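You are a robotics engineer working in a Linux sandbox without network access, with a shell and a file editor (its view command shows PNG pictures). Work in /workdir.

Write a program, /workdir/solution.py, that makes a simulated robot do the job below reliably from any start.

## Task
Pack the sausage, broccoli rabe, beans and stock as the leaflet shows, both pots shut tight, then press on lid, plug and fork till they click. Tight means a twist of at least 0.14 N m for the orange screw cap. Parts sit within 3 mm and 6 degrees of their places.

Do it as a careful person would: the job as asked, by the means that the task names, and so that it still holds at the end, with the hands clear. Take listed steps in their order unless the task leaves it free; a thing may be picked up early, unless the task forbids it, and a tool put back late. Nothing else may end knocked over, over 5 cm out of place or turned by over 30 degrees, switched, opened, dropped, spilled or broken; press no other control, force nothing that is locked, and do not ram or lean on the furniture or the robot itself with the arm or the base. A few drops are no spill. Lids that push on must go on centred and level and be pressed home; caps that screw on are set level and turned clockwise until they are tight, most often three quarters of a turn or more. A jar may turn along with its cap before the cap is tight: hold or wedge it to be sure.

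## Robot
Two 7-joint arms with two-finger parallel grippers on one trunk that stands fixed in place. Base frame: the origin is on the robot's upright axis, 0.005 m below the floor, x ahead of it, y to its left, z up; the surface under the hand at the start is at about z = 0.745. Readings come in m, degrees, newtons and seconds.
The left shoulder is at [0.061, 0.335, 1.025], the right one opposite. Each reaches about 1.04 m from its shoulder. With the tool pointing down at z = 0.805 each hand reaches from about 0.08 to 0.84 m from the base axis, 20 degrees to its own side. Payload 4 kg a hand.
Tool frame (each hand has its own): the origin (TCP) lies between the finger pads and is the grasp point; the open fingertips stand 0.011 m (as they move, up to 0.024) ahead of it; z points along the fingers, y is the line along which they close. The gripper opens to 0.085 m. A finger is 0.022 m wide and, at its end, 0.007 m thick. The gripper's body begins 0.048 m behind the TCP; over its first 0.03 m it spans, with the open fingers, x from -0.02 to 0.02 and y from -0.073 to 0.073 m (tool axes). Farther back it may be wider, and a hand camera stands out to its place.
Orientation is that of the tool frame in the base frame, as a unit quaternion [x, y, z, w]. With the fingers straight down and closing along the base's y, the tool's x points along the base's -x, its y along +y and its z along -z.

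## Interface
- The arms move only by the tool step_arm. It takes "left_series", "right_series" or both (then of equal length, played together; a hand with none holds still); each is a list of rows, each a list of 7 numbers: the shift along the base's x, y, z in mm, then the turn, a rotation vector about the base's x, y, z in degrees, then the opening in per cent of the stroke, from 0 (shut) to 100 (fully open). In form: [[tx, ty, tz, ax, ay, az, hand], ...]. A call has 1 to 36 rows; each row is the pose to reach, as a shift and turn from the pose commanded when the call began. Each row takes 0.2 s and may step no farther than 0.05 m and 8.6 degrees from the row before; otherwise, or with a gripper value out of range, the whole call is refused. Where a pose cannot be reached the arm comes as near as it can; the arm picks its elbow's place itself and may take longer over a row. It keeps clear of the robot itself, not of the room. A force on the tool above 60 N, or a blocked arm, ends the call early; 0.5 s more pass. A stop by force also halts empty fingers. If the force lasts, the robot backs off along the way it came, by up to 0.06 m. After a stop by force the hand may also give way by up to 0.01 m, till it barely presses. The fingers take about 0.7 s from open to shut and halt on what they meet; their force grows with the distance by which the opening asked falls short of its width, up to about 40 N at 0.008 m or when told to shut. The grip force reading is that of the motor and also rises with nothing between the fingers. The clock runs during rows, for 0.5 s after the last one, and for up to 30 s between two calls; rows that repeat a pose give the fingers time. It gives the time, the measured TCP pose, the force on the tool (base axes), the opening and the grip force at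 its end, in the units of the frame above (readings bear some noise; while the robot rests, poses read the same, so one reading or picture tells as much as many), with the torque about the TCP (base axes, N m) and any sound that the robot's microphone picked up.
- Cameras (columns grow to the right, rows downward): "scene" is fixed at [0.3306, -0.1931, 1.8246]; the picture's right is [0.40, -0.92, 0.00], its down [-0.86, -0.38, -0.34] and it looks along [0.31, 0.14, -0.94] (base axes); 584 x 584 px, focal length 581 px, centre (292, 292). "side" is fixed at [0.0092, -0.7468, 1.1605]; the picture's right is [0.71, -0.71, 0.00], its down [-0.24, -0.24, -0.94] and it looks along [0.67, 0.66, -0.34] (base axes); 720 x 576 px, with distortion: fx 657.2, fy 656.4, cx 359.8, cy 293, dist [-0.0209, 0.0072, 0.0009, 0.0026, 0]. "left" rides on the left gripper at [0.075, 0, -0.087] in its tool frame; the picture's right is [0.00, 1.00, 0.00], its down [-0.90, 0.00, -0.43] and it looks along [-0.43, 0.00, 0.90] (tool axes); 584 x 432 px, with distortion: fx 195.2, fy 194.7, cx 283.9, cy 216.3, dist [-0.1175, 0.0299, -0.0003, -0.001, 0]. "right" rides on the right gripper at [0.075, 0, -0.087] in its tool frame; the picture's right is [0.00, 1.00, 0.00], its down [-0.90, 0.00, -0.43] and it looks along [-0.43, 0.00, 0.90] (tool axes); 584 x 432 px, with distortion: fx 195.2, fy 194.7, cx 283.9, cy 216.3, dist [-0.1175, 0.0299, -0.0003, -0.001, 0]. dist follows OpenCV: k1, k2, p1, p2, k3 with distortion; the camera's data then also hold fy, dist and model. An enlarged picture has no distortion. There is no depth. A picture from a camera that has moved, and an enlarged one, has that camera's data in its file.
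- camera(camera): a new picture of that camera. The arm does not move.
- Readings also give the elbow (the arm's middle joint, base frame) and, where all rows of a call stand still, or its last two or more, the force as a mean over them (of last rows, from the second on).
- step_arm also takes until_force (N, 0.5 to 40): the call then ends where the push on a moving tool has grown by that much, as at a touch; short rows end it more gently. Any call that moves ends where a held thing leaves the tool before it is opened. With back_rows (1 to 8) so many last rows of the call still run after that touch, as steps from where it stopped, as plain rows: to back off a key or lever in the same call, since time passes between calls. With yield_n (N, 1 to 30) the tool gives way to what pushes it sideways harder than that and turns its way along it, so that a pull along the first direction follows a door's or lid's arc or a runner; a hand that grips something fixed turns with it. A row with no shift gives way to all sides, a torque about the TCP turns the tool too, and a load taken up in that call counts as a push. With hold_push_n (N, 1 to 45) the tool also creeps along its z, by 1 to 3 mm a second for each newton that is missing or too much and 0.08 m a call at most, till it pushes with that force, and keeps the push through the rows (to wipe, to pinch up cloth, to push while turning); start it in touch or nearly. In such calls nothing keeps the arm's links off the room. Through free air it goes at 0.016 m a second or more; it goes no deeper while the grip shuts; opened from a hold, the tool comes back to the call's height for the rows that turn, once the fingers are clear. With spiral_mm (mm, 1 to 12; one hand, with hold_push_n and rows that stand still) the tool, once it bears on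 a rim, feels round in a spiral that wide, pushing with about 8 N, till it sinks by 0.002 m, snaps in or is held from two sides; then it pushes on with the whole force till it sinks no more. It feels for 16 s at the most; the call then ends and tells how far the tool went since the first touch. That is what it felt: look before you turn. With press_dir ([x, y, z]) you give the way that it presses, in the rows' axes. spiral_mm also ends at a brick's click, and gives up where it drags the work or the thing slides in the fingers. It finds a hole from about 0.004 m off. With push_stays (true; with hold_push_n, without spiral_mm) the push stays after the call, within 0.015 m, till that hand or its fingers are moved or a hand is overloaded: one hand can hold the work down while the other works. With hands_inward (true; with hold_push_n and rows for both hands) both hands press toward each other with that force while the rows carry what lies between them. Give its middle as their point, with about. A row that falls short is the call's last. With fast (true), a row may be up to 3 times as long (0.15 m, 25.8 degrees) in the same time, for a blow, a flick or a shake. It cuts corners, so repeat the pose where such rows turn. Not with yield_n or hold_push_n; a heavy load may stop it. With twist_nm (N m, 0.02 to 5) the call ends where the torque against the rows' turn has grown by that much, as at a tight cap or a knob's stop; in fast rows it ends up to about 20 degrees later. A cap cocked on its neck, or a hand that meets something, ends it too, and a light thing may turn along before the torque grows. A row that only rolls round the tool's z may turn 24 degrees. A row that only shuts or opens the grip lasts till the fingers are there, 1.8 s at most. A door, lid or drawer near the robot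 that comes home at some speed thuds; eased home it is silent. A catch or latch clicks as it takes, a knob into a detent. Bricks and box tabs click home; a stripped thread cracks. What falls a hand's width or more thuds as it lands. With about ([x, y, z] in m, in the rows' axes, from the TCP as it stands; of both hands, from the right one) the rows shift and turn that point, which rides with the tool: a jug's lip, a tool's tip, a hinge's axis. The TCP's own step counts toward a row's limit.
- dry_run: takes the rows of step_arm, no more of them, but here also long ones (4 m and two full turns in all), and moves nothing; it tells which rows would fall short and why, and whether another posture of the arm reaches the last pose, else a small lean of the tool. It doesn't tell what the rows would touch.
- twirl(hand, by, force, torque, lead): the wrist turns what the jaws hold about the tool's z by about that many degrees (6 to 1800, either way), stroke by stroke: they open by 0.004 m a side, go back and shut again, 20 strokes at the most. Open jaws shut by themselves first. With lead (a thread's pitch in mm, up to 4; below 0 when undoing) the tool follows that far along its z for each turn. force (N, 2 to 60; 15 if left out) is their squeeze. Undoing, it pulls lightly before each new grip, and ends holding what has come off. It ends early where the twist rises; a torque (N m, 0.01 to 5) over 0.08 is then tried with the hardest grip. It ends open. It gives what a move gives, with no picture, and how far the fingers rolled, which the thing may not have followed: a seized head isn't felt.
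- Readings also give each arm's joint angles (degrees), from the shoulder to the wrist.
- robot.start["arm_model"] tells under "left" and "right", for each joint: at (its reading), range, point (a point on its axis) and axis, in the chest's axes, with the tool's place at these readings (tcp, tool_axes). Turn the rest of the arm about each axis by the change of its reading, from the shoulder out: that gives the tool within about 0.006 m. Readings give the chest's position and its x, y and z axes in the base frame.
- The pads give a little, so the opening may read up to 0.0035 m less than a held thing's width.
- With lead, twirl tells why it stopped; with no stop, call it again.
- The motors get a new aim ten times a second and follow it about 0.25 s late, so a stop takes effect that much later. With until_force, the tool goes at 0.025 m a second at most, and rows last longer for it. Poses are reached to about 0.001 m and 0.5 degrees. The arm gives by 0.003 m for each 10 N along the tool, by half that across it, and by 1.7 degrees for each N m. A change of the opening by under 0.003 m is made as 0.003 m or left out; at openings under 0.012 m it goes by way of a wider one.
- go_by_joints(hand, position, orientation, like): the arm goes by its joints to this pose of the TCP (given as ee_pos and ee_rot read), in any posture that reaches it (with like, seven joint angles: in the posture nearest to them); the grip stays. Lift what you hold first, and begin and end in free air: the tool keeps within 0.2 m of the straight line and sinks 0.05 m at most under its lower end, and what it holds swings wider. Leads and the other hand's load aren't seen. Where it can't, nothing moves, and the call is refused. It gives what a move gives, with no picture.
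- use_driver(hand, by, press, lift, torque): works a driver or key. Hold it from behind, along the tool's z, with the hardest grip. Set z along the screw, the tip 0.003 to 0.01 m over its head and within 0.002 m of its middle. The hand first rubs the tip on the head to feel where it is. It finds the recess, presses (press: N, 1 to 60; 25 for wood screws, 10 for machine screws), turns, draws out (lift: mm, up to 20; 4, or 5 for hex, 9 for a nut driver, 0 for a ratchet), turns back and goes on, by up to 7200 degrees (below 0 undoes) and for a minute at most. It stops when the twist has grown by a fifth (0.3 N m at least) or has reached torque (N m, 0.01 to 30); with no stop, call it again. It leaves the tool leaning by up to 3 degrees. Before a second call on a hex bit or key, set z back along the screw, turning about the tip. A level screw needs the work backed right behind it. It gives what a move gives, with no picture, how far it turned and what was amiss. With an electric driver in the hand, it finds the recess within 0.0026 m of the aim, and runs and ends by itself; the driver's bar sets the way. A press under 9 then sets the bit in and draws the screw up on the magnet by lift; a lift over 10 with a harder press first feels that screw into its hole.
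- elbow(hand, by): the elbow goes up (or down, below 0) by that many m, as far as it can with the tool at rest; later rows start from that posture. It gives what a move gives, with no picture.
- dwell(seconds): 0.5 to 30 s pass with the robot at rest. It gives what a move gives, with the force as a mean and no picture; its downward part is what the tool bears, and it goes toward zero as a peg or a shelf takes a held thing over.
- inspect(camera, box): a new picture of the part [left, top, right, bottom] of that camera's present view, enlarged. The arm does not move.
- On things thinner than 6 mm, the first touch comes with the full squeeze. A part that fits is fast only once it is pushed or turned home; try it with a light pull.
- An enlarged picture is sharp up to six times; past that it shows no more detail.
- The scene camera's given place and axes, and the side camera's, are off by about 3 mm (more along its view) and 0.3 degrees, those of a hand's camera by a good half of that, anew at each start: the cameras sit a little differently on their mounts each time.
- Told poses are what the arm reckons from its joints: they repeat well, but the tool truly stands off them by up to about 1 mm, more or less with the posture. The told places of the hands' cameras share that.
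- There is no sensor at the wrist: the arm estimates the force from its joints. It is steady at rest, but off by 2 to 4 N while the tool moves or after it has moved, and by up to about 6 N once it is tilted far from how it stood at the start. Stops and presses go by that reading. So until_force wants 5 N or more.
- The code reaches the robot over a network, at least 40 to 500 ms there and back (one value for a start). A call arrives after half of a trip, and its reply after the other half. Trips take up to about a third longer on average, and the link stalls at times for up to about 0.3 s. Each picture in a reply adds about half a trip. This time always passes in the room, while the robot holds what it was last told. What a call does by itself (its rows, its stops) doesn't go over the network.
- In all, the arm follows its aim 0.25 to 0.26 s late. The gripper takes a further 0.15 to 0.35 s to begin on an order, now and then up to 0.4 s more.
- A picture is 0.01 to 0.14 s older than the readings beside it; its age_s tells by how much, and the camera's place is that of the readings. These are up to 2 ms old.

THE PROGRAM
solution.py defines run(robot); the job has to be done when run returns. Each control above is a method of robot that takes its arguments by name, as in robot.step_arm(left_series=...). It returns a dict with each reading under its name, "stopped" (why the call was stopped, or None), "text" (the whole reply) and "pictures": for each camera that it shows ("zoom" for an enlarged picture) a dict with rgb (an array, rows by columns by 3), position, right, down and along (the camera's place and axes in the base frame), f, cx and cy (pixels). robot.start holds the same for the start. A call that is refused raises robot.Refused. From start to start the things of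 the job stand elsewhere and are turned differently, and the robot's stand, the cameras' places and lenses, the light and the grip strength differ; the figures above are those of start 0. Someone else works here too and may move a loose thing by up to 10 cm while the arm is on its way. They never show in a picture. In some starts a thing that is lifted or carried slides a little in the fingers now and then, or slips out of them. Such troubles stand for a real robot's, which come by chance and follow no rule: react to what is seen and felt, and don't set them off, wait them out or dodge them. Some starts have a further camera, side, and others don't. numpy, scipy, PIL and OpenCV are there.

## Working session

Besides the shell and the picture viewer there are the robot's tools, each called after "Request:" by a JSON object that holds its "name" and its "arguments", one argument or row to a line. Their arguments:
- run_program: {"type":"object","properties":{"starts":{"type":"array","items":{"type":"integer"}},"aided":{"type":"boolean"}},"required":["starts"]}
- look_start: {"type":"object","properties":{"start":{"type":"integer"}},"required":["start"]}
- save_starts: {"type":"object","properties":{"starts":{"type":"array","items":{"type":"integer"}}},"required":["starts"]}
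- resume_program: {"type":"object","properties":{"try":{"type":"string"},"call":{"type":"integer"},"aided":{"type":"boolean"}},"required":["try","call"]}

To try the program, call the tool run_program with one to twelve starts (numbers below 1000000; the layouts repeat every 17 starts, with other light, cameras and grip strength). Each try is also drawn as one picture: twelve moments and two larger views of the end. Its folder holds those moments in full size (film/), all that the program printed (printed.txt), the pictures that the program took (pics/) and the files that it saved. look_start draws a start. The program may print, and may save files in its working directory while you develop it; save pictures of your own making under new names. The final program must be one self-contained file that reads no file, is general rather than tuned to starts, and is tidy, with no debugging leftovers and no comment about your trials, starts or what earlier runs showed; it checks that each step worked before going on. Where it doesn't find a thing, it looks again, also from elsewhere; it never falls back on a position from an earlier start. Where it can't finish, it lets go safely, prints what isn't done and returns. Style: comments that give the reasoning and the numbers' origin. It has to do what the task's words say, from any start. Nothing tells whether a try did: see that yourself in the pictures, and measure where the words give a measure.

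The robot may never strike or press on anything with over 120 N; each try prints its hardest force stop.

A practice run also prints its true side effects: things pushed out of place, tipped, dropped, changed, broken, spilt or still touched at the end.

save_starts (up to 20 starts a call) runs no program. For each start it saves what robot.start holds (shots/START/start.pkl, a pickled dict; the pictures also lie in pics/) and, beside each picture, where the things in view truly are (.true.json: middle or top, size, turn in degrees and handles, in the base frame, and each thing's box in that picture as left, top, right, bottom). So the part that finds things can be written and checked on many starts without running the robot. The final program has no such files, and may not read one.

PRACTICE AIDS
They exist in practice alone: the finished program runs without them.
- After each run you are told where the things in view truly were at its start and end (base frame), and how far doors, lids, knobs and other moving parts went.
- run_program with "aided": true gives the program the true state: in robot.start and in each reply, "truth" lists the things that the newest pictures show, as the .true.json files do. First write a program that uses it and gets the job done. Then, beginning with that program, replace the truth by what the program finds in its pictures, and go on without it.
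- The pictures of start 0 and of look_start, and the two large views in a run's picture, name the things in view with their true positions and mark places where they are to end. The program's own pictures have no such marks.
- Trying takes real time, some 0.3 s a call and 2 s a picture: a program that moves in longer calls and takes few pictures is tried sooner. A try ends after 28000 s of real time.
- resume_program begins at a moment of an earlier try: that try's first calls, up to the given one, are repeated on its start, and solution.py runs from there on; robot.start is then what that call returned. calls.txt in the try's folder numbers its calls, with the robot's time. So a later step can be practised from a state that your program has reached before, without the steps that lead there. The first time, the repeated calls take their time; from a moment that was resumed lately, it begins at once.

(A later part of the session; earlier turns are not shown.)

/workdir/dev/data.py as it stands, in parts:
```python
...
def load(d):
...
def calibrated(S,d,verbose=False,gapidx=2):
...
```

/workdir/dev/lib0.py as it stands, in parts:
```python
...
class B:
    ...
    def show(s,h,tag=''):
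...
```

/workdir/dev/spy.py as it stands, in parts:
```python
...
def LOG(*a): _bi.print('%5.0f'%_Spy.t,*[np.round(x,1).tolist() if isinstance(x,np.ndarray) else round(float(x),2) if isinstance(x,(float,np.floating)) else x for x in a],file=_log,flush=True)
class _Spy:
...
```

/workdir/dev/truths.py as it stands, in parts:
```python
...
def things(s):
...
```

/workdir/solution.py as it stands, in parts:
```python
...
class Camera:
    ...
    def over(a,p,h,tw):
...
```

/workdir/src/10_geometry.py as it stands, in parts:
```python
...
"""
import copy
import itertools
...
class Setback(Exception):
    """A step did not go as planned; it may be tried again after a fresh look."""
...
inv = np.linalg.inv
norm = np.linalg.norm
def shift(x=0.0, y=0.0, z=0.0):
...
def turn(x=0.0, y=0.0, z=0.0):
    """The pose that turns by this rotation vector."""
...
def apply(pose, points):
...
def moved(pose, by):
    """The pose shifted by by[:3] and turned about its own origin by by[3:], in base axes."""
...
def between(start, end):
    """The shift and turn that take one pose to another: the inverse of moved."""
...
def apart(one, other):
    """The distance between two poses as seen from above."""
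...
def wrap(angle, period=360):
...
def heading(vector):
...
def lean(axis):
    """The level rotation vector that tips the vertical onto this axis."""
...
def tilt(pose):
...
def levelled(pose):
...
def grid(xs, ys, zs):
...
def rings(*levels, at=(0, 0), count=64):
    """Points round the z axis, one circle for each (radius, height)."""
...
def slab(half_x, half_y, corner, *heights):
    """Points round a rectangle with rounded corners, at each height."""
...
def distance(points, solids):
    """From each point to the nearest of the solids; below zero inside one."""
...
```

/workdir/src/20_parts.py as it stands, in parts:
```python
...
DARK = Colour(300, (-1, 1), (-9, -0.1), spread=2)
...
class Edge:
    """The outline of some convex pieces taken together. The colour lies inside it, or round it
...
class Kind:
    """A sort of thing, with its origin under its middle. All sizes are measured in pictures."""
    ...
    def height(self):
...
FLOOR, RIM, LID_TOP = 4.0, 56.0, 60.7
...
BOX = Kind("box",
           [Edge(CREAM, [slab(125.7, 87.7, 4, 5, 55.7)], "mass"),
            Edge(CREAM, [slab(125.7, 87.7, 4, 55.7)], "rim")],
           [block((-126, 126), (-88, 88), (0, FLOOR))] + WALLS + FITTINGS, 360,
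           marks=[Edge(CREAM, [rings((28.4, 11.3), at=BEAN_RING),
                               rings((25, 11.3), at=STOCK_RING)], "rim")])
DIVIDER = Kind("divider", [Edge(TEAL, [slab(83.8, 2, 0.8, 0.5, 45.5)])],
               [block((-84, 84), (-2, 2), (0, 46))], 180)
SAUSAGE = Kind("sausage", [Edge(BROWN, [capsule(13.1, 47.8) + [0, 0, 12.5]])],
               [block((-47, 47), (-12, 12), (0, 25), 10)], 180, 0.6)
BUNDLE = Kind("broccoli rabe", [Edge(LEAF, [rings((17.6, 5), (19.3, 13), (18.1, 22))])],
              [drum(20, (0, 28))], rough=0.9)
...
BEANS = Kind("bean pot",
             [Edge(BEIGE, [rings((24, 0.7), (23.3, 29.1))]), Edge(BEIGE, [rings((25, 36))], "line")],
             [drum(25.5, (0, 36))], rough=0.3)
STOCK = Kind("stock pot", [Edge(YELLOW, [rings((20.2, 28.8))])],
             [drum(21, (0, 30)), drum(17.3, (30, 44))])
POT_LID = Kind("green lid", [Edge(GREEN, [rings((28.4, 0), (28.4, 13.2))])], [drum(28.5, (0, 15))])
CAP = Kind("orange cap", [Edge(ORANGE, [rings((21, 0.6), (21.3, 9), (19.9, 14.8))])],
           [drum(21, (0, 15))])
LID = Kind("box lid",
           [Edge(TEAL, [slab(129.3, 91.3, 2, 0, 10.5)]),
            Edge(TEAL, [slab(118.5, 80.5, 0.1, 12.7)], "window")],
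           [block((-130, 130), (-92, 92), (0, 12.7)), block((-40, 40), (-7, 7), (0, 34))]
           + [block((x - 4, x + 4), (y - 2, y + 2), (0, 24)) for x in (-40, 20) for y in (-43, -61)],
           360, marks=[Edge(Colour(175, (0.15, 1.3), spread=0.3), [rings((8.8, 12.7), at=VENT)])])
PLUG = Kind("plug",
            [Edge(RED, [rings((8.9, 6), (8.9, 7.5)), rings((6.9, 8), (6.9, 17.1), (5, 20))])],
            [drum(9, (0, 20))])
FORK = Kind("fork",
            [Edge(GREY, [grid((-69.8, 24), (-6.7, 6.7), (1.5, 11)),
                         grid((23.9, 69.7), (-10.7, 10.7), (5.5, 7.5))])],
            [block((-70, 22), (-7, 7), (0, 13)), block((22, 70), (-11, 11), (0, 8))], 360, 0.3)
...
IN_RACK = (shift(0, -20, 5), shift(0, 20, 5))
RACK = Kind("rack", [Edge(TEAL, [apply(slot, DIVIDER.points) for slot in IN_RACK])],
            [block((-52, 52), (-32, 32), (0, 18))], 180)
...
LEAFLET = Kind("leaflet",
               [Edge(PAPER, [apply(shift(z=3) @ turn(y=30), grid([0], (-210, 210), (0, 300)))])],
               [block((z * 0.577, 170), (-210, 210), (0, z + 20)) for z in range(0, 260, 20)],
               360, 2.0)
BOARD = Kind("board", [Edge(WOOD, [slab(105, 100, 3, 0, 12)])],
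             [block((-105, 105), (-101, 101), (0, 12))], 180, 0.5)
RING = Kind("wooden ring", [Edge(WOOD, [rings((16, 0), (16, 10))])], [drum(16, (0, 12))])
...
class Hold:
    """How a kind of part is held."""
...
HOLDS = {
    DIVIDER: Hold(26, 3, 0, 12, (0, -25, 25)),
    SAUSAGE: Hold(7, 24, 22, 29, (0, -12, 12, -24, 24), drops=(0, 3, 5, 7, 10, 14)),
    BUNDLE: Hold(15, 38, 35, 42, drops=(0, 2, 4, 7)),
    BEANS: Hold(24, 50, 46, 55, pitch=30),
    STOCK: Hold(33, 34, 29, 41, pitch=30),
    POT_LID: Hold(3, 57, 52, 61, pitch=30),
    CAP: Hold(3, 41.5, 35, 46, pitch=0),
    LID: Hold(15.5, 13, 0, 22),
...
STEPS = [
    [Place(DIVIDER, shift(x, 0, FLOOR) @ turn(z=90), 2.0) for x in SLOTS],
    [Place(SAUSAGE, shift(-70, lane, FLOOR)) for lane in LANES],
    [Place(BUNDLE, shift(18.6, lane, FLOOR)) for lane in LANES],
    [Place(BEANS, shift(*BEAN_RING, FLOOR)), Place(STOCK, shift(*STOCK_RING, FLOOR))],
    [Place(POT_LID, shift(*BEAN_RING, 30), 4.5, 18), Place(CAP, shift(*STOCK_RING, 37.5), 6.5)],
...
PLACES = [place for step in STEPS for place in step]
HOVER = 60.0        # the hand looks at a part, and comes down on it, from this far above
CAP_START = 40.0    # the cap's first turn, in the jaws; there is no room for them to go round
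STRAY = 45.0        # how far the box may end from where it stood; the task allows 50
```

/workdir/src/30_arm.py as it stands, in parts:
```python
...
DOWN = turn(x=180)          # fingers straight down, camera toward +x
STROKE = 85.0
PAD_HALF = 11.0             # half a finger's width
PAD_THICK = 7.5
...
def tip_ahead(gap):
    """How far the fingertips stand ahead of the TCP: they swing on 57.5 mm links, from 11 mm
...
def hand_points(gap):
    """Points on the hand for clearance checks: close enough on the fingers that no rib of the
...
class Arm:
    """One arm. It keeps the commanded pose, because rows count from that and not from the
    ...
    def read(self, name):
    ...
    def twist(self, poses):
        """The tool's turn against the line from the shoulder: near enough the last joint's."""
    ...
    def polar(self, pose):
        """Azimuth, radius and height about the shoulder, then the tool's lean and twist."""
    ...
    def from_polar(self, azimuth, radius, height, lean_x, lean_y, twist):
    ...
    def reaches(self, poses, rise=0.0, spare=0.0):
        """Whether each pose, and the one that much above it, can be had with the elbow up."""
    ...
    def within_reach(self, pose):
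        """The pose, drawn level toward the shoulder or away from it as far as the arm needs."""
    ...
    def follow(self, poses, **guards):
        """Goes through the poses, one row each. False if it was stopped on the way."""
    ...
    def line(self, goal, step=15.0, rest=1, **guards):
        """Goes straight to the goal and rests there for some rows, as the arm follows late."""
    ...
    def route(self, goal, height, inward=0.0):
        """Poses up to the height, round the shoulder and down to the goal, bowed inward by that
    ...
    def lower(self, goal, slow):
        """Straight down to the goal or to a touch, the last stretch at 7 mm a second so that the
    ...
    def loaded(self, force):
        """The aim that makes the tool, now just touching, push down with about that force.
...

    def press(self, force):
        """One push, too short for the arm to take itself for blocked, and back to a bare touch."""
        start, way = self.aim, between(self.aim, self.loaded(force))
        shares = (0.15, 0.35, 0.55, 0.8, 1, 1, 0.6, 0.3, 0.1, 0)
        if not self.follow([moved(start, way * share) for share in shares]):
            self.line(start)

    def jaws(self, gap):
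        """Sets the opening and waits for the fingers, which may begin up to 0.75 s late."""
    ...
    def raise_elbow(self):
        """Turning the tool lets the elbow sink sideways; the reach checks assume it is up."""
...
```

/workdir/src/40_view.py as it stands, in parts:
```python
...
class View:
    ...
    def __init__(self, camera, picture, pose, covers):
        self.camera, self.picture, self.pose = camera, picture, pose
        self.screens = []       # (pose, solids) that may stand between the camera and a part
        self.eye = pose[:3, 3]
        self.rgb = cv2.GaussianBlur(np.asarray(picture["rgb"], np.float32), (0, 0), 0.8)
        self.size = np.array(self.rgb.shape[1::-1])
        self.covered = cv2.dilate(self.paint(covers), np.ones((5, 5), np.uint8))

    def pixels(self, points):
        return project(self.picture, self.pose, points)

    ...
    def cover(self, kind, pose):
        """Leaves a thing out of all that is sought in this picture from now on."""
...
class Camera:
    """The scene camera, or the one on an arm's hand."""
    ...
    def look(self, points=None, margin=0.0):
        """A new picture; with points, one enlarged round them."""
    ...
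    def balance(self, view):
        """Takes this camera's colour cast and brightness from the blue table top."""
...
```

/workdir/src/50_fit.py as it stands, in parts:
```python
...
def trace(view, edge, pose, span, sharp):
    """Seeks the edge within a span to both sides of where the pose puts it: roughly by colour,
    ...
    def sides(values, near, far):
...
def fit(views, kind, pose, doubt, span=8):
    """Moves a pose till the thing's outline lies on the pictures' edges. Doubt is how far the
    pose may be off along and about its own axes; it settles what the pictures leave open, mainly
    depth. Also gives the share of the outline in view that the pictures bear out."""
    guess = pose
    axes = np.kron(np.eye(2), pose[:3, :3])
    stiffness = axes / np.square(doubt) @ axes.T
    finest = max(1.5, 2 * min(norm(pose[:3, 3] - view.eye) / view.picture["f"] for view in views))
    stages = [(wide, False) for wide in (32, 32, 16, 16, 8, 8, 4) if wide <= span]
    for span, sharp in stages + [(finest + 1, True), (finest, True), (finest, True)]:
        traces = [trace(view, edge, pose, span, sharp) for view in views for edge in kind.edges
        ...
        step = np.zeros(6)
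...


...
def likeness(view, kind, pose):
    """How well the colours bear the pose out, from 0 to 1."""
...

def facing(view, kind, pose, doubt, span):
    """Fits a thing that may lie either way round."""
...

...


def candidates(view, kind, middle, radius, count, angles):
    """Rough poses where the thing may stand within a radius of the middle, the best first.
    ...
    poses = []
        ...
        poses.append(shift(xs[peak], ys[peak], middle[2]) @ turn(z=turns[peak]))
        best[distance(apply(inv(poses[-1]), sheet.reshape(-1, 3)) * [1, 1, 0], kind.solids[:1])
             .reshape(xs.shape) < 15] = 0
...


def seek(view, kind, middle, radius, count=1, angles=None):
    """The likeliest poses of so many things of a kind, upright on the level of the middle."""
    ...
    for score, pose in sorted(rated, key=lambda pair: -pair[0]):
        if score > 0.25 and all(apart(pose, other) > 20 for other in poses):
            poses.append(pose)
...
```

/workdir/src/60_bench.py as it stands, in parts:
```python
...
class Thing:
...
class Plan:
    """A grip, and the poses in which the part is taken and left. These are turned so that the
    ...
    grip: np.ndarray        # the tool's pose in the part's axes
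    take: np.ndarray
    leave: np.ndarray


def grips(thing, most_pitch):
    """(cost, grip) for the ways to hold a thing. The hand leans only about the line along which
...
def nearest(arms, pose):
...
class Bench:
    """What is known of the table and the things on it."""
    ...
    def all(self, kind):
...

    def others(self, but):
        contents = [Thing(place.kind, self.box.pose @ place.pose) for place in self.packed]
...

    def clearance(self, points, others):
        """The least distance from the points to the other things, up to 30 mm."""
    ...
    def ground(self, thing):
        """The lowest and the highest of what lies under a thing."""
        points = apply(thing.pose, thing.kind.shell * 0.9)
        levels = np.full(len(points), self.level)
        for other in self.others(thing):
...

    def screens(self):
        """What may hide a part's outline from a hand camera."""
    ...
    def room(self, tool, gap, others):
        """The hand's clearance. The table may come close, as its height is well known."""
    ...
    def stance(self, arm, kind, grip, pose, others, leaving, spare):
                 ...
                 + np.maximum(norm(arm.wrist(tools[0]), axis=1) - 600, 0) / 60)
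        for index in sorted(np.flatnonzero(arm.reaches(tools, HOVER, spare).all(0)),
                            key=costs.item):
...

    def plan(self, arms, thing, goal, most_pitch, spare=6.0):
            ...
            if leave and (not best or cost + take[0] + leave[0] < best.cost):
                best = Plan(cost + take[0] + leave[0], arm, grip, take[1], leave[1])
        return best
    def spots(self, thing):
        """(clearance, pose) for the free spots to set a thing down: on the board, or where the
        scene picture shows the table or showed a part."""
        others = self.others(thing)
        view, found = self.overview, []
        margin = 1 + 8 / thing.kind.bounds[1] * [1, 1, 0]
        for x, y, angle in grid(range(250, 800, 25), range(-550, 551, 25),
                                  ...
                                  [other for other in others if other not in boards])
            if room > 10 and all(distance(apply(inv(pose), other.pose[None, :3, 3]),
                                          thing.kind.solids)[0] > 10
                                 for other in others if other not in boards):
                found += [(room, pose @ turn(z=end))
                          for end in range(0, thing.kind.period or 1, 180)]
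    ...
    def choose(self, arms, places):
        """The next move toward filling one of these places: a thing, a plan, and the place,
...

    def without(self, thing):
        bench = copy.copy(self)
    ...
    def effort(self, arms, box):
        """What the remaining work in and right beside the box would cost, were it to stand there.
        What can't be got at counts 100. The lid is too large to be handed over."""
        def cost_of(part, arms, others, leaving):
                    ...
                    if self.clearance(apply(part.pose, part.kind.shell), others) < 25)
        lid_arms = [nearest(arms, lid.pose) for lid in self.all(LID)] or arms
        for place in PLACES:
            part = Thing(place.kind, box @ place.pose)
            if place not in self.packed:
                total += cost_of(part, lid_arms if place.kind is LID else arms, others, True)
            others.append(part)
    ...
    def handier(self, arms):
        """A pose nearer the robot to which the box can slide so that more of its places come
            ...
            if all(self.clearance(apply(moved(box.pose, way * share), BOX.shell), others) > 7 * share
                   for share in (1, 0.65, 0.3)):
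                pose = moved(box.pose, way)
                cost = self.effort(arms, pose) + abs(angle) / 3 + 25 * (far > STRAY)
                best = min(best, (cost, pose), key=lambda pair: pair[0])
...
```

```bash
cd /workdir && python - <<'E'
p='src/60_bench.py';s=open(p).read()
s=s.replace('''        others = self.others(thing)
        view, found = self.overview, []
''','''        if thing.kind is LID:       # too large for those, but it lies well across the open box
            return [(30, self.box.pose @ shift(z=RIM) @ turn(z=angle)) for angle in (-90, 90)]
        if thing.kind is DIVIDER:   # it stands nowhere but in its rack
            return [(30, rack.pose @ slot) for rack in self.all(RACK) for slot in IN_RACK
                    if all(apart(rack.pose @ slot, other.pose) > 15
                           for other in self.all(DIVIDER) if other is not thing)]
        others = self.others(thing)
        view, found = self.overview, []
''')
s=s.replace('''            if room > 10 and all(distance(apply(inv(pose), other.pose[None, :3, 3]),
                                          thing.kind.solids)[0] > 10
                                 for other in others if other not in boards):
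''','''            if room > 10:
''')
s=s.replace('''        lid_arms = [nearest(arms, lid.pose) for lid in self.all(LID)] or arms
''','').replace("lid_arms if place.kind is LID else arms","arms").replace(" The lid is too large to be handed over.","")
s=s.replace('''        points = apply(thing.pose, thing.kind.shell * 0.9)
''','''        points = apply(thing.pose, thing.kind.shell * 1.1)
''')
s=s.replace('''        for index in sorted(np.flatnonzero''','''        if apart(arm.aim, pose) < 60:       # a hand that is there already should not swing round
            cos = (np.einsum("nij,ij->n", tools[0][:, :3, :3], arm.aim[:3, :3]) - 1) / 2
            costs = costs + np.minimum(np.degrees(np.arccos(np.clip(cos, -1, 1))) / 10, 4)
        for index in sorted(np.flatnonzero''')
s=s.replace('''    take: np.ndarray
    leave: np.ndarray
''','''    take: np.ndarray
    leave: np.ndarray
    goal: np.ndarray        # where the part is to end, whichever way round
''').replace("take[1], leave[1])","take[1], leave[1], goal)")
open(p,'w').write(s)
p='src/20_parts.py';s=open(p).read()
s=s.replace("CAP: Hold(3, 41.5, 35, 46, pitch=0)","CAP: Hold(3, 41.5, 35, 46, pitch=20)");open(p,'w').write(s)
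p='src/30_arm.py';s=open(p).read()
s=s.replace('''    def press(self, force):''','''    def push(self, force):
        """Pushes what the jaws hold down, then eases off where it has got to."""
        start = self.aim
        self.line(self.loaded(force), step=4)
        self.line(shift(z=min(self.pose[2, 3] - start[2, 3], 0)) @ start, step=8)

    def press(self, force):''');open(p,'w').write(s)
p='src/50_fit.py';s=open(p).read()
a=s.index('def facing(');b=s.index('def candidates(')
s=s[:a]+'''def posture(view, kind, pose, doubt, span):
    """Fits a thing that may lie either way round, or the plug, which may lie on its side."""
    def clarity(result):
        merit = np.concatenate([trace(view, edge, result[0], 2.0, True)[3]
                                for edge in kind.marks or kind.edges])
        return np.where(merit < 0, 0.3, merit).mean() + (0 if kind.marks else result[1])

    guesses = [pose, pose @ turn(z=180)] if kind.period == 360 else [pose]
    if kind is PLUG:        # lying, it rests on its flange and its knob, tipped by 99 degrees
        x, y, z = apply(pose, [0, 0, 11])
        ground = z - (7.8 if tilt(pose) > 55 else 11)
        guesses += [shift(x, y, ground)] + [shift(x, y, ground + 7.8) @ turn(z=angle) @ turn(y=99)
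                                            @ shift(z=-11) for angle in range(0, 360, 40)]
    return max((fit([view], kind, guess, doubt, span) for guess in guesses), key=clarity)


'''+s[b:]
s=s.replace("    axes = np.kron(np.eye(2), pose[:3, :3])\n","    axes = np.kron(np.eye(2), turn(z=heading(pose[:3, 1]) - 90)[:3, :3])\n")
s=s.replace("""pose may be off along and about its own axes; it settles what the pictures leave open, mainly
    depth. Also""","""pose may be off, along and about its length, its width and the vertical; it settles what the
    pictures leave open, mainly depth. Also""")
s=s.replace("def seek(view, kind, middle, radius, count=1, angles=None):","def seek(view, kind, middle, radius, count=1, angles=None, least=0.25):").replace("if score > 0.25 and","if score > least and")
s=s.replace("* [1, 1, 0], kind.solids[:1])","* [1, 1, 0], kind.solids[:2])")
open(p,'w').write(s)
E
cat > src/70_job.py <<'E'
# ------------------------------------------------------------------------------------- the job

class Lost(Setback):
    """A thing is not where it was thought to be."""


FLAT = (8, 8, 1.2, 0.05, 0.05, 8)       # doubt in the pose of a thing that stands on known ground
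SURE = 0.55                             # the least share of an outline that a picture must bear out


class Job:
    def __init__(self, robot):
        self.robot = robot
        self.arms = [Arm(robot, side) for side in ("left", "right")]
        self.eyes = {arm: Camera(robot, arm.side, arm) for arm in self.arms}
        self.scene = Camera(robot, "scene")
        self.bench = Bench()
        self.calibrated = []
        self.load = None            # (arm, thing) while a thing is held
        self.in_hand = None         # that thing's pose in the tool's axes
        self.box_home = None        # where the box stood before the robot drew it nearer

    # ---- moving about

    def travel(self, arm, goal):
        """Brings the hand to the goal, over all things and round the leaflet."""
        points = hand_points(round(arm.opening))[::3]
        if self.load and self.load[0] is arm:
            points = np.vstack([points, apply(self.in_hand, self.load[1].kind.shell)])
        below = max(pose[2, 3] - apply(pose, points)[:, 2].min() for pose in (arm.aim, goal))
        leaflets = self.bench.all(LEAFLET)
        for inward in (0, 60, 120, 200):
            poses = arm.route(goal, self.bench.top + 12 + below, inward)
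            rooms = [self.bench.clearance(apply(pose, points), leaflets) for pose in poses]
            if min(rooms) >= min(15, rooms[0] - 2, rooms[-1] - 2):
                break
        if not arm.follow(poses) and arm.reading["stopped"]:
            raise Setback(f"the {arm.side} arm was stopped: {arm.reading['stopped']}")
        arm.raise_elbow()
        if norm(between(arm.aim, goal)) > 1 and not arm.line(goal):
            raise Setback(f"the {arm.side} arm falls short")

    def park(self, arms):
        for arm in arms:
            if norm(between(arm.aim, arm.home)) > 20:
                self.travel(arm, arm.home)

    def go(self, arm, goal):
        self.park([other for other in self.arms if other is not arm])
        way = between(arm.aim, goal)
        if norm(way[:2]) > 15 or norm(way[3:]) > 12:
            self.travel(arm, goal)
        elif norm(way) > 0.2:
            arm.line(goal)

    def look_down(self, arm, point, height):
        """A wide picture from above a point. The camera is pitched by 25 degrees on the hand."""
        azimuth, radius = arm.polar(shift(*point))[:2]
        poses = [arm.from_polar(azimuth, radius, self.bench.level + height, 0, pitch, 0)
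                 for pitch in (-25, -10, 10, -40, -50)]
        self.go(arm, next((pose for pose in poses if arm.reaches(pose)),
                          arm.within_reach(poses[-1 if radius > 500 else 2])))
        return self.eyes[arm].look(rings((1.5 * height, point[2]), at=point))

    # ---- seeing

    def look_at(self, arm, kind, pose, margin=8):
        view = self.eyes[arm].look(apply(pose, kind.points), margin)
        if kind not in (BOX, LID):
            view.screens = self.bench.screens()
        return view

    def calibrate(self, arm):
        """Finds how a hand camera truly sits, which is some mm off the told place: its shift
        from the finger pads, seen against the box's pale floor, its tilt from the level rim."""
        if arm in self.calibrated:
            return
        camera, box = self.eyes[arm], self.bench.box
        arm.jaws(60)
        wide = self.look_down(arm, box.pose[:3, 3], 125)
        camera.balance(wide)
        tool = camera.stood
        pads = Kind("pads", [Edge(DARK, [
            apply(shift(z=tip_ahead(arm.gap) - 15.2) @ turn(x=90),
                  slab(PAD_HALF, 15, 3.5, side * arm.gap / 2, side * (arm.gap / 2 + PAD_THICK)))
            for side in (-1, 1)])], [])
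        close = camera.look(apply(tool, pads.points), 8)
        close.covered[:] = 0
        for _ in range(3):
            seen, pad_support = fit([close], pads, tool, (5, 5, 5, 0.01, 0.01, 0.2))
            wide.place(tool @ inv(seen) @ wide.pose)
            pose, support = posture(wide, BOX, box.pose, (15, 15, 15, 0.3, 0.3, 5), 16)
            wide.place(moved(tool, np.r_[0, 0, 0, -lean(pose[:3, 2])]) @ inv(tool) @ wide.pose)
            close.place(wide.pose)
        if min(support, pad_support) < SURE:
            raise Lost("the box does not show clearly")
        camera.error = inv(tool) @ wide.pose @ inv(camera.mount)
        box.pose = levelled(pose)
        self.calibrated.append(arm)
        self.bench.level += (box.pose[2, 3] - self.bench.level) / len(self.calibrated)

    def survey(self):
        """Finds all that is not packed yet in the scene picture. What is found is masked out,
        so the plainest things come first."""
        bench = self.bench
        self.park([arm for arm in self.arms if not self.load or arm is not self.load[0]])
        view = bench.overview = self.scene.look()
        self.scene.balance(view)
        middle = np.array([600, 0, bench.level])
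        self.find_box(view, middle, 750)
        box = bench.box.pose
        for place in bench.packed:
            if place.kind is not LID:
                view.cover(place.kind, box @ place.pose)
        behind = box[:3, 1] * np.sign(box[0, 1])
        for kind in (LEAFLET, LID, RACK, DIVIDER, POT_LID, CAP, PLUG, BUNDLE, SAUSAGE, STOCK,
                     BEANS, FORK, BOARD, RING):
            count = bench.wanted(kind) if kind in HOLDS else 1
            if kind is LEAFLET:
                poses = seek(view, kind, box[:3, 3] + 170 * behind, 200,
                             angles=list(heading(behind) + np.arange(-48, 49, 6)))
            elif kind is DIVIDER and count == 2 and bench.all(RACK):
                poses = [bench.all(RACK)[0].pose @ slot for slot in IN_RACK]
            elif count == 0 or kind is RACK and bench.wanted(DIVIDER) < 2:
                poses = []
            else:
                poses = seek(view, kind, middle, 750, count)
            if kind in (LID, FORK, PLUG):
                poses = [posture(self.scene.look(apply(pose, kind.points), 15), kind, pose, FLAT,
                                 8)[0] for pose in poses]
            bench.update(kind, poses, view.eye)
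            for pose in poses if kind is not LID or bench.wanted(DIVIDER) else []:
                view.cover(kind, pose)

    def find_box(self, view, middle, radius):
        """Seeks the box in a picture; once it is shut, its lid. It keeps its sense of which
        end is which, as the contents hide the marks."""
        kind, on_box = self.bench.box_sign()
        for pose in seek(view, kind, [*middle[:2], self.bench.level + on_box[2, 3]], radius,
                         least=0.45):
            pose = pose @ inv(on_box)
            if not self.bench.all(BOX):
                self.bench.things.append(Thing(BOX, pose))
            box = self.bench.box
            pose = pose @ turn(z=0 if pose[:3, 0] @ box.pose[:3, 0] > 0 else 180)
            if norm(between(box.pose, pose) * [1, 1, 0, 0, 0, 2]) > 10:
                box.pose = pose
            return True
        return False

    def sweep(self, kind):
        """Looks for a thing all over the table with the hand cameras."""
        for y, x, level in grid((0, -300, -600, 300, 600), (700, 400), [self.bench.level]):
            arm = nearest(self.arms, shift(x, y))
            view = self.look_down(arm, (x, y, level), 210)
            if kind is BOX:
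                self.eyes[arm].balance(view)
                if self.find_box(view, (x, y), 250):
                    return
                continue
            for other in self.bench.others(None):
                if other.kind not in (BOX, LID, BOARD, RACK):
                    view.cover(other.kind, other.pose)
            for pose in seek(view, kind, (x, y, level), 250, least=0.45):
                self.bench.things.append(Thing(kind, pose))
                return
        raise Setback(f"the {kind.name} is nowhere to be seen")

    def measure_box(self, arm):
        """Measures the box from where the hand is, so that the arm's own error drops out."""
        box = self.bench.box
        kind, on_box = self.bench.box_sign()
        view = self.look_at(arm, kind, box.pose @ on_box)
        if self.load and self.load[1].kind is not LID:      # the rim shows through the lid
            view.cover(self.load[1].kind, self.eyes[arm].stood @ self.in_hand)
        for span in (4, 16):
            pose, support = fit([view], kind, box.pose @ on_box, FLAT, span)
            if support > SURE:
                box.pose = levelled(pose) @ inv(on_box)
                return True
        return False

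    def measure(self, arm, thing):
        """Measures a loose thing from above it. Gives the picture and the doubt that was left."""
        low, high = self.bench.ground(thing)
        view = self.look_at(arm, thing.kind, thing.pose, 14)
        roll = 0.05 if thing.kind in (SAUSAGE, FORK) else 10
        doubts = [(8, 8, 6, roll, 10, 8), (12, 12, 25, 2 * roll, 20, 15)]
        if high - low < 2 and thing.kind is not DIVIDER:
            doubts.insert(0, FLAT if thing.kind is not PLUG else (*FLAT[:5], 40))
        best = None
        for doubt, span in zip(doubts[::-1], (16, 8, 8)):
            pose, support = posture(view, thing.kind, thing.pose, doubt, span)
            if not best or support > best[0] - 0.06:        # the simplest that fits about as well
                best = support, pose, doubt
        if best[0] < SURE or likeness(view, thing.kind, best[1]) < 0.2:
            raise Lost(f"the {thing.kind.name} is not where it was seen")
        thing.pose = best[1]
        return view, best[2]

    def measure_load(self):
        """Measures how the held thing sits in the fingers; it may have slid. The jaws leave it
        free only along their pads and about the line between them."""
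        arm, thing = self.load
        view = self.look_at(arm, thing.kind, arm.pose @ self.in_hand)
        tool = arm.aim = self.eyes[arm].stood
        pivot = 0.05 if thing.kind is BUNDLE else 3
        for doubt, span in (((1.2, 0.4, 1.5, 0.3, pivot, 0.7), 4), ((6, 1, 8, 1, 5 * pivot, 3), 16)):
            pose, support = fit([view], thing.kind, tool @ self.in_hand, doubt, span)
            if support > SURE and arm.gap > HOLDS[thing.kind].width - 3:
                self.in_hand = inv(tool) @ pose
                return
        raise Setback(f"the {thing.kind.name} does not sit in the fingers")

    def misplacement(self, arm, thing, place):
        """How far a part stands from its place, as a share of the task's 3 mm and 6 degrees."""
        goal = self.bench.box.pose @ place.pose
        view = self.look_at(arm, thing.kind, goal, 10)
        doubt = (6, 6, 3, 3, 3, 6) if place.push or place.kind is CAP else (6, 6, 0.7, 0.1, 0.1, 6)
        pose, support = fit([view], thing.kind, goal, doubt)
        if support < SURE:
            raise Lost(f"the {thing.kind.name} does not show in its place")
        thing.pose = pose
        off = between(goal, pose)
        return max(norm(off[:2]) / 3, norm(off[3:6 if thing.kind.period else 5]) / 6)

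    # ---- handling

    def pick(self, thing, plan, most_pitch):
        """Takes the thing, and gives the plan as the close look has amended it."""
        arm, hold, bench = plan.arm, HOLDS[thing.kind], self.bench
        arm.jaws(min(hold.width + 24, STROKE))
        self.go(arm, arm.within_reach(shift(z=HOVER) @ plan.take @ plan.grip))
        first, doubt = self.measure(arm, thing)
        plan = bench.plan([arm], thing, plan.goal, most_pitch, spare=0)
        if not plan:
            raise Setback(f"the {thing.kind.name} needs another plan")
        tool, stance = plan.take @ plan.grip, inv(thing.pose) @ plan.take
        gaps = [min(hold.free + more, STROKE) for more in (20, 12, 6, 2)]
        arm.jaws(next((gap for gap in gaps if bench.room(tool, gap, bench.others(thing)) > min(
            2.0, bench.room(tool, gaps[-1], bench.others(thing)) - 0.1))))
        self.go(arm, shift(z=HOVER) @ tool)
        if not arm.lower(shift(z=4) @ tool, 0):
            raise Lost(f"something is in the way of the fingers at the {thing.kind.name}")
        # A last look: someone may just have moved it, and two pictures tell its height.
        second = self.look_at(arm, thing.kind, thing.pose)
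        if fit([second], thing.kind, thing.pose, doubt, 4)[1] < SURE - 0.15:
            raise Lost(f"the {thing.kind.name} has been moved")
        thing.pose = fit([first, second], thing.kind, thing.pose, doubt, 4)[0]
        arm.aim = self.eyes[arm].stood
        arm.lower(thing.pose @ stance @ plan.grip, 3)
        arm.jaws(hold.squeeze)
        if not hold.width - 2.5 < arm.gap < hold.width + 5.5:
            raise Lost(f"the jaws missed the {thing.kind.name}")
        self.load, self.in_hand = (arm, thing), inv(plan.grip)
        return plan

    def let_go(self):
        (arm, thing), self.load = self.load, None
        thing.pose = arm.pose @ self.in_hand
        arm.jaws(HOLDS[thing.kind].free)
        arm.rise(HOVER)

    def hover(self, leave):
        """Carries the load to above where it is to be left, clear of the box and all in it."""
        arm = self.load[0]
        lift = max(self.bench.top + 12 - leave[2, 3], 45 if self.load[1].kind is LID else 25)
        self.go(arm, arm.within_reach(shift(z=lift) @ leave @ inv(self.in_hand)))

    def set_down(self, leave):
        arm = self.load[0]
        self.hover(leave)
        arm.lower(shift(z=-1) @ leave @ inv(self.in_hand), 10)
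        self.let_go()

    def line_up(self, plan, place):
        """Measures box and load from above the place; gives the pose in which to leave it."""
        (arm, thing), bench = self.load, self.bench
        stance = inv(plan.goal) @ plan.leave
        for _ in range(3):
            self.hover(bench.box.pose @ place.pose @ stance)
            self.measure_load()
            before = arm.aim
            if not self.measure_box(arm):
                point = bench.box.pose[:3, 3]
                arm.rise(110)
                if not (self.find_box(self.eyes[arm].look(), point, 160)
                        or self.find_box(self.scene.look(), point, 160)):
                    break
            goal = bench.box.pose @ place.pose
            way = bench.stance(arm, thing.kind, inv(self.in_hand), goal, bench.others(thing),
                               True, 0)
            stance = inv(goal) @ way[1] if way else stance
            change = between(before, goal @ stance @ inv(self.in_hand))
            if before is arm.aim and norm(change[:2]) < 25 and norm(change[3:]) < 12:
                return goal @ stance
        raise Lost("the box is not where it was seen")

    def seat(self, leave, place):
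        """Lowers the load into its place. Where it lands on an edge instead, it is lifted a
        little and tried again close by: the seats leave only about 1 mm of play."""
        arm, thing = self.load
        clicks, soft = arm.clicks, thing.kind in (SAUSAGE, BUNDLE)
        tries = np.vstack([np.zeros((2, 3)), rings((1.1, 0), count=6), rings((2.2, 0), count=6)])
        for aside in tries[:3 if soft else None]:
            tool = shift(*aside) @ leave @ inv(self.in_hand)
            arm.line(arm.within_reach(shift(z=arm.aim[2, 3] - tool[2, 3]) @ tool), rest=0)
            arm.lower(shift(z=0.5 if soft else -3) @ tool, 5 if soft else 14)
            if place.push and arm.clicks == clicks:
                arm.push(place.push)
            if arm.gap < HOLDS[thing.kind].width - 3 or "left the tool" in arm.reading["text"]:
                break
            if arm.clicks > clicks or arm.pose[2, 3] - tool[2, 3] < place.proud:
                arm.line(shift(z=max(arm.pose[2, 3] - arm.aim[2, 3], 0)) @ arm.aim, rest=0)
                return
            arm.rise(4)
            if not aside.any():
                self.measure_load()
        raise Setback(f"the {thing.kind.name} does not go into its place")

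    def fingertips_on(self, arm, thing, gap, sweep):
        """The hand's poses, through a clockwise turn of up to the sweep, that have its
        fingertips on top of a thing. It leans as little as its reach allows."""
        top = shift(*apply(thing.pose, [HOLDS[thing.kind].shifts[0], 0, thing.kind.height]))
        twists = arm.polar(top)[0] + np.arange(140, -141, -7)
        others, best = self.bench.others(thing), []
        for pitch in (0, -10, -20, -30, -40):
            corner = PAD_HALF if pitch else 0
            poses = np.array([top @ turn(z=twist) @ turn(y=pitch) @ DOWN
                              @ shift(corner, 0, -tip_ahead(gap)) for twist in twists])
            free = [ok and self.bench.room(shift(z=-3) @ pose, gap, others) > 0.5
                    for ok, pose in zip(arm.reaches(poses, 20), poses)]
            count = sweep // 7 + 1
            while count > len(best):
                runs = [poses[first:first + count] for first in range(len(poses) - count + 1)
                        if all(free[first:first + count])]
                best = min(runs, default=best, key=lambda run: abs(
                    arm.twist(run[len(run) // 2]) - (0 if sweep else arm.twist(arm.aim))))
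                count -= 1
            if len(best) > sweep // 12:
                break
        if len(best) <= sweep // 25:
            raise Setback(f"the fingertips can't get on top of the {thing.kind.name}")
        return best

    def touch(self, arm, pose):
        """Brings the fingertips down on a top; gives how much higher it is than the pose."""
        if arm.lower(shift(z=-12) @ pose, 17):
            raise Lost("the fingertips found nothing to press on")
        return arm.pose[2, 3] - pose[2, 3]

    def press_home(self, arm, thing, place):
        """Presses on top of a part with the shut fingers, harder each time, till it clicks.
        Push fits take up to 45 N, more than a part can be pushed by its sides."""
        arm.jaws(0)
        pose = self.fingertips_on(arm, thing, 0, 0)[0]
        self.go(arm, shift(z=12) @ pose)
        clicks = arm.clicks
        for force in (32, 44, 54, 58):
            self.touch(arm, pose)
            arm.press(force)
            arm.rise(3)
            if arm.clicks > clicks:
                break
        proud = self.touch(arm, pose) + thing.pose[2, 3] - (self.bench.box.pose @ place.pose)[2, 3]
        arm.rise(HOVER)
        if arm.clicks == clicks and proud > 1.2:
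            raise Setback(f"the {thing.kind.name} has not clicked")
        arm.jaws(60)

    def tighten(self, arm, cap):
        """Screws the cap down with the fingertips on its top: beside it there is no room to go
        round. Their push also holds the pot on the box's floor, by 0.006 N m for each newton,
        so 42 N let the cap be tightened to well over 0.14 N m before the pot turns along.
        The thread is 450 degrees long; a light push does for most of it."""
        arm.jaws(18)
        poses = self.fingertips_on(arm, cap, 18, 150)
        stroke = 7 * (len(poses) - 1)
        self.go(arm, shift(z=8) @ poses[0])
        turned, sunk = CAP_START, 0.0
        while turned < 900:
            firm = turned > 440
            sunk += self.touch(arm, shift(z=sunk) @ poses[0])
            # Over 33 mm from its aim, the arm takes itself for blocked.
            push = between(arm.aim, arm.loaded(42 if firm else 12))[:3]
            pushed = [shift(*push * min(1, 33 / norm(push))) @ shift(z=sunk) @ pose for pose in poses]
            arm.line(pushed[0], step=8)
            guard = dict(twist_nm=TIGHT) if firm else {}
            tight = not arm.follow(pushed[1:], **guard) and "twist" in arm.reading["text"]
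            arm.line(shift(z=sunk + 6 + poses[0][2, 3] - arm.pose[2, 3]) @ arm.pose, step=10, rest=0)
            turned += stroke
            if tight or turned > 440 + 1.9 * stroke:
                break
            back = [pose for pose in poses[::-1] if arm.twist(pose) > arm.twist(arm.aim)]
            arm.line(shift(z=sunk + 6) @ (back or poses)[0], rest=0)
            arm.follow([shift(z=sunk + 6) @ pose for pose in back])
        arm.rise(HOVER)
        arm.jaws(60)

    def fill(self, thing, plan, place):
        """Puts one part in its place and makes sure of it."""
        arm = plan.arm
        plan = self.pick(thing, plan, HOLDS[thing.kind].pitch)
        leave = self.line_up(plan, place)
        clicks = arm.clicks
        self.seat(leave, place)
        if thing.kind is CAP:       # start the thread while the jaws keep the cap level
            arm.follow([shift(z=-2) @ arm.aim @ self.in_hand @ turn(z=-angle) @ inv(self.in_hand)
                        for angle in np.linspace(0, CAP_START, 8)])
        self.let_go()
        off = self.misplacement(arm, thing, place)
        if off > NEAR_ENOUGH and self.measure_box(arm):
            off = self.misplacement(arm, thing, place)
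        if off > NEAR_ENOUGH and arm.clicks == clicks:
            raise Setback(f"the {thing.kind.name} sits off its place")
        if thing.kind is CAP:
            self.tighten(arm, thing)
        elif place.push and arm.clicks == clicks:
            self.press_home(arm, thing, place)
        self.bench.things.remove(thing)
        self.bench.packed.append(place)

    def slide_box(self, goal):
        """Slides the box along the table by a wall, or by the handle once it is shut."""
        bench = self.bench
        kind, on_box = bench.box_sign()
        plan = bench.plan_slide(self.arms, goal)
        if not plan:
            raise Setback("the box can't be slid")
        arm, hold = plan.arm, HOLDS[kind]
        arm.jaws(hold.free + 8)
        self.go(arm, shift(z=HOVER) @ plan.take @ plan.grip)
        if not self.measure_box(arm):
            raise Lost("the box is not where it was seen")
        tool = bench.box.pose @ on_box @ plan.grip
        self.go(arm, shift(z=HOVER) @ tool)
        if not arm.lower(tool, 0):
            raise Lost("something is in the way of the fingers at the box")
        arm.jaws(hold.squeeze)
        way = between(bench.box.pose, goal)
        arm.follow([moved(bench.box.pose, way * share) @ on_box @ plan.grip
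                    for share in np.linspace(0, 1, 20)], until_force=15.0)
        bench.box.pose = levelled(arm.pose @ inv(on_box @ plan.grip))
        arm.jaws(hold.free)
        arm.rise(HOVER)
        if not self.measure_box(arm):
            raise Lost("the box is not where it was slid to")

    # ---- the whole

    def recover(self):
        """After a setback: nothing in the hands, and the hands up."""
        if self.load:
            arm, thing = self.load
            arm.rise(max(self.bench.top + 12 - (arm.aim @ self.in_hand)[2, 3], 0))
            try:
                self.measure_load()
            except Setback:
                if arm.gap < HOLDS[thing.kind].squeeze + 0.9:
                    self.load = None
            if self.load:
                self.set_down(self.bench.resting_place(arm, thing, inv(self.in_hand)))
        for arm in self.arms:
            if (short := self.bench.top + 40 - arm.aim[2, 3]) > 0:
                arm.jaws(max(arm.opening, arm.gap + 4) if arm.opening < arm.gap - 1 else arm.opening)
                arm.rise(short)

    def persist(self, action, tries):
        """Repeats an action till it reports that it is done, with a fresh look after a setback."""
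        failed = False
        while True:
            try:
                if failed:
                    self.recover()
                    if self.calibrated:
                        self.survey()
                failed = False
                if action():
                    return
            except (Setback, self.robot.Refused) as trouble:
                print("Setback:", trouble)
                failed, tries = True, tries - 1
            tries -= 0.2        # a round that gets nowhere must not go on for ever either
            if tries <= 0:
                raise Setback("too many setbacks")

    def prepare(self):
        """Finds the box, calibrates all cameras on it, and finds the rest."""
        bench = self.bench
        self.park(self.arms)
        view = self.scene.look()
        self.scene.balance(view)
        if not self.find_box(view, (600, 0), 750):
            self.sweep(BOX)
        for arm in sorted(self.arms, key=lambda arm: arm.polar(bench.box.pose)[1]):
            self.calibrate(arm)
        self.park(self.arms)
        view = self.scene.look(apply(bench.box.pose, BOX.points), 20)
        seen, support = fit([view], BOX, bench.box.pose, FLAT, 16)
        if support > SURE:
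            self.scene.error = shift(*between(seen, bench.box.pose)[:3]) @ self.scene.error
        self.survey()
        return True

    def advance(self, step):
        """One move toward filling the places of a step; true once all are filled."""
        bench = self.bench
        places = [place for place in step if place not in bench.packed]
        if not places:
            return True
        if not any(bench.all(place.kind) for place in places):
            self.sweep(places[0].kind)
        thing, plan, place = bench.choose(self.arms, places)
        if (not plan or step is STEPS[1]) and (goal := bench.handier(self.arms)) is not None:
            self.box_home = bench.box.pose if self.box_home is None else self.box_home
            self.slide_box(goal)
        elif not plan:
            raise Setback(f"no grip gets the {thing.kind.name} to its place")
        elif place:
            self.fill(thing, plan, place)
        else:
            self.set_down(self.pick(thing, plan, 100).leave)
            thing.pose = plan.goal
        return False

    def put_box_back(self):
        if self.box_home is not None:
            off = between(self.box_home, self.bench.box.pose)
            excess = max(norm(off[:2]) / STRAY, abs(off[5]) / 26)
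            if excess > 1:
                self.slide_box(moved(self.box_home, off * 0.8 / excess))
                return False
        self.park(self.arms)
        return True

    def run(self):
        try:
            self.persist(self.prepare, 3)
            for step in STEPS:
                self.persist(lambda: self.advance(step), 5 + 3 * len(step))
            self.persist(self.put_box_back, 3)
            print("The supper box is packed.")
        except Setback:
            with contextlib.suppress(Setback, self.robot.Refused):
                self.recover()
                self.park(self.arms)
            left = [place.kind.name for place in PLACES if place not in self.bench.packed]
            print("Not done:", ", ".join(left) or "sliding the box back")


def run(robot):
    Job(robot).run()
E
python - <<'E'
p='/workdir/src/60_bench.py';s=open(p).read()
s=s.replace('''    def others(self, but):''','''    def wanted(self, kind):
        return sum(place.kind is kind and place not in self.packed for place in PLACES)

    def box_sign(self):
        """What shows where the box stands, and its pose on the box."""
        return (BOX, np.eye(4)) if self.wanted(LID) else (LID, shift(z=LID_TOP - 12.7))

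    def update(self, kind, poses, eye):
        """Takes in where the things of a kind were seen from afar. One that stands on something
        is nearer along the line of sight than it seemed. Fixtures are kept if they don't show."""
        if not poses and kind not in HOLDS:
            return
        known = self.all(kind)
        self.things = [thing for thing in self.things if thing.kind is not kind]
        for pose in poses:
            sight = eye - pose[:3, 3]
            if kind in HOLDS and kind not in (LID, DIVIDER):
                rise = np.mean(self.ground(Thing(kind, pose))) - self.level
                pose = shift(*sight * rise / sight[2]) @ pose
            same = [thing for thing in known if norm(
                np.cross(thing.pose[:3, 3] - pose[:3, 3], sight / norm(sight))) < 4
                and (not kind.period or abs(thing.pose[:3, 0] @ pose[:3, 0]) > 0.995)]
            self.things.append(same[0] if same else Thing(kind, pose))

    def others(self, but):''')
s=s.replace('''    def without(self, thing):''','''    def resting_place(self, arm, thing, grip):
        """The nearest pose in which a held thing can be left; at worst where it was taken."""
        others = self.others(thing)
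        ways = (self.stance(arm, thing.kind, grip, spot, others, True, 0) for _, spot in sorted(
            self.spots(thing), key=lambda spot: apart(spot[1], arm.aim) - 8 * spot[0]))
        return next((way[1] for way in ways if way), thing.pose)

    def plan_slide(self, arms, goal):
        """A plan to slide the box to a pose; its contents go along."""
        kind, on_box = self.box_sign()
        take, leave = self.box.pose @ on_box, goal @ on_box
        others = [thing for thing in self.others(self.box) if thing.kind is not kind]
        plans = [Plan(cost + abs(arm.twist(take @ grip)) / 60, arm, grip, take, leave, goal)
                 for (cost, grip), arm in itertools.product(grips(Thing(kind, take), 30), arms)
                 if arm.reaches(np.array([take, leave]) @ grip, HOVER, 4).all()
                 and self.room(take @ grip, HOLDS[kind].free + 8, others) > 2]
        return min(plans, key=lambda plan: plan.cost, default=None)

    def without(self, thing):''')
s=s.replace('''                   for share in (1, 0.65, 0.3)):
                pose = moved(box.pose, way)
''','''                   for share in (1, 0.65, 0.3)) and self.plan_slide(arms, moved(box.pose, way)):
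                pose = moved(box.pose, way)
''')
open(p,'w').write(s)
p='/workdir/src/40_view.py';s=open(p).read()
s=s.replace('''        self.camera, self.picture, self.pose = camera, picture, pose
''','''        self.camera, self.picture = camera, picture
''').replace('''        self.eye = pose[:3, 3]
''','''        self.place(pose)
''').replace('''    def pixels(self, points):''','''    def place(self, pose):
        self.pose, self.eye = pose, pose[:3, 3]

    def pixels(self, points):''');open(p,'w').write(s)
p='/workdir/src/10_geometry.py';s=open(p).read();s=s.replace("import copy","import contextlib\nimport copy");open(p,'w').write(s)
p='/workdir/src/20_parts.py';s=open(p).read()
s+='''NEAR_ENOUGH = 0.7   # share of the allowed offset; the rest is for the error in measuring it
TIGHT = 0.16        # N m; the task asks for 0.14
''';open(p,'w').write(s)
p='/workdir/src/70_job.py';s=open(p).read()
s=s.replace('''        self.load, self.in_hand = (arm, thing), inv(plan.grip)
''','''        self.load, self.in_hand = (arm, thing), inv(plan.grip)
        thing.pose = thing.pose @ stance
''');open(p,'w').write(s)
E
cat > dev/hooks.py <<'E'
# ---- development hooks
_NAMES={'supper box':BOX,'divider':DIVIDER,'browned sausage':SAUSAGE,'broccoli rabe bundle':BUNDLE,'white bean pot':BEANS,'chicken stock pot':STOCK,'green pot lid':POT_LID,'orange screw cap':CAP,'box lid':LID,'vent plug':PLUG,'travel fork':FORK}
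_fits=open('fits.pkl','wb');_fit=fit;_look=Camera.look;_depth=[0]
def _terr(kind,pose):
    T=[t for t in (_Spy.truth or []) if _NAMES.get(t['name']) is kind]
    if not T: return ''
    c=apply(pose,[0,0,T[0]['size'][2]*500]);t=min(T,key=lambda t:norm(np.array(t['centre'])*1000-c))
    return 'err %s yaw %.0f tilt %.0f/%d'%(np.round(c-np.array(t['centre'])*1000,1).tolist(),wrap(heading(pose[:3,0])-t['yaw']-90*(kind is DIVIDER),kind.period or 1e-3),tilt(pose),t['tilt'])
def _lk(self,*a):
    v=_look(self,*a);v.n=_Spy.me.n;return v
Camera.look=_lk
def fit(views,kind,pose,doubt,span=8):
    r=_fit(views,kind,pose,doubt,span)
    if not _depth[0]:
        v=views[-1];LOG('    fit',kind.name,'#%d'%v.n,len(views),'span',span,'sup',r[1],'d',between(pose,r[0]),_terr(kind,r[0]))
        _pk.dump(dict(n=v.n,kind=kind.name,guess=pose,doubt=doubt,span=span,pose=r[0],sup=r[1],vpose=v.pose,cast=v.camera.cast,covered=np.packbits(v.covered),screens=v.screens,tag=_Spy.me.tag),_fits);_fits.flush()
    return r
def _quiet(f):
    def g(*a,**k):
        _depth[0]+=1
        try: return f(*a,**k)
        finally: _depth[0]-=1
    return g
seek=_quiet(seek)
def _wrap(cls,name,before=None,after=None):
    f=getattr(cls,name)
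    def g(self,*a,**k):
        if before: LOG(name,*before(self,*a))
        old=_Spy.me.tag
        if cls is Job: _Spy.me.tag=name
        try: r=f(self,*a,**k)
        finally: _Spy.me.tag=old
        if after: LOG(' ',name,'->',*after(self,r,*a))
        return r
    setattr(cls,name,g)
def _rel():
    T=_Spy.truth or [];B=[t for t in T if t['name']=='supper box']
    return [(t['name'][:5],np.round(apply(turn(z=-B[0]['yaw']),(np.array(t['centre'])-B[0]['centre'])*1000)+[0,0,28]).tolist(),t['yaw']) for t in T if 'stock' in t['name'] or 'orange' in t['name']] if B else []
for _n in 'survey calibrate line_up let_go set_down press_home recover slide_box sweep measure measure_load measure_box'.split(): _wrap(Job,_n,(lambda *a:[]) if not _n.startswith('measure') else None)
_wrap(Job,'survey',None,lambda s,r:[(t.kind.name,_terr(t.kind,t.pose)[4:]) for t in s.bench.things])
_wrap(Job,'pick',lambda s,t,p,m:['=====',t.kind.name,p.arm.side,'cost',p.cost,p.arm.polar(p.take@p.grip),p.arm.polar(p.leave@p.grip)],lambda s,p,t,*a:['gap',p.arm.gap,'F',p.arm.read('gripper_force'),'cost',p.cost,p.arm.polar(p.arm.aim),'drop',p.leave[2,3]-p.goal[2,3]])
_wrap(Job,'misplacement',None,lambda s,r,*a:[r])
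_wrap(Job,'touch',None,lambda s,r,*a:[r])
_wrap(Job,'tighten',lambda *a:_rel(),lambda s,r,arm,cap:(s.eyes[arm].look(),_rel())[1])
_wrap(Arm,'lower',None,lambda s,r,g,sl:[r,between(g,s.pose),'F',s.force,'gap',s.gap])
_wrap(Arm,'push',lambda s,f:[f,s.pose[2,3]],lambda s,r,f:[s.pose[2,3],s.force])
_wrap(Arm,'press',lambda s,f:[f,s.pose[2,3]])
_print=print
def print(*a): LOG('PRINT',*a);_print(*a)
E
cat > build.sh <<'E'
#!/bin/bash
cd /workdir
python - "$1" <<'P'
import glob,sys
s='\n\n\n'.join(open(f).read().strip('\n') for f in sorted(glob.glob('src/*.py')))+'\n'
if sys.argv[1]!='clean': s+='\n'+open('dev/spy.py').read()+open('dev/hooks.py').read()
open('solution.py','w').write(s);compile(s,'s','exec');print(s.count('\n'),'lines')
P
python -m pyflakes solution.py 2>/dev/null | head
E
chmod +x build.sh; ./build.sh dev
```

```text
1831 lines
```

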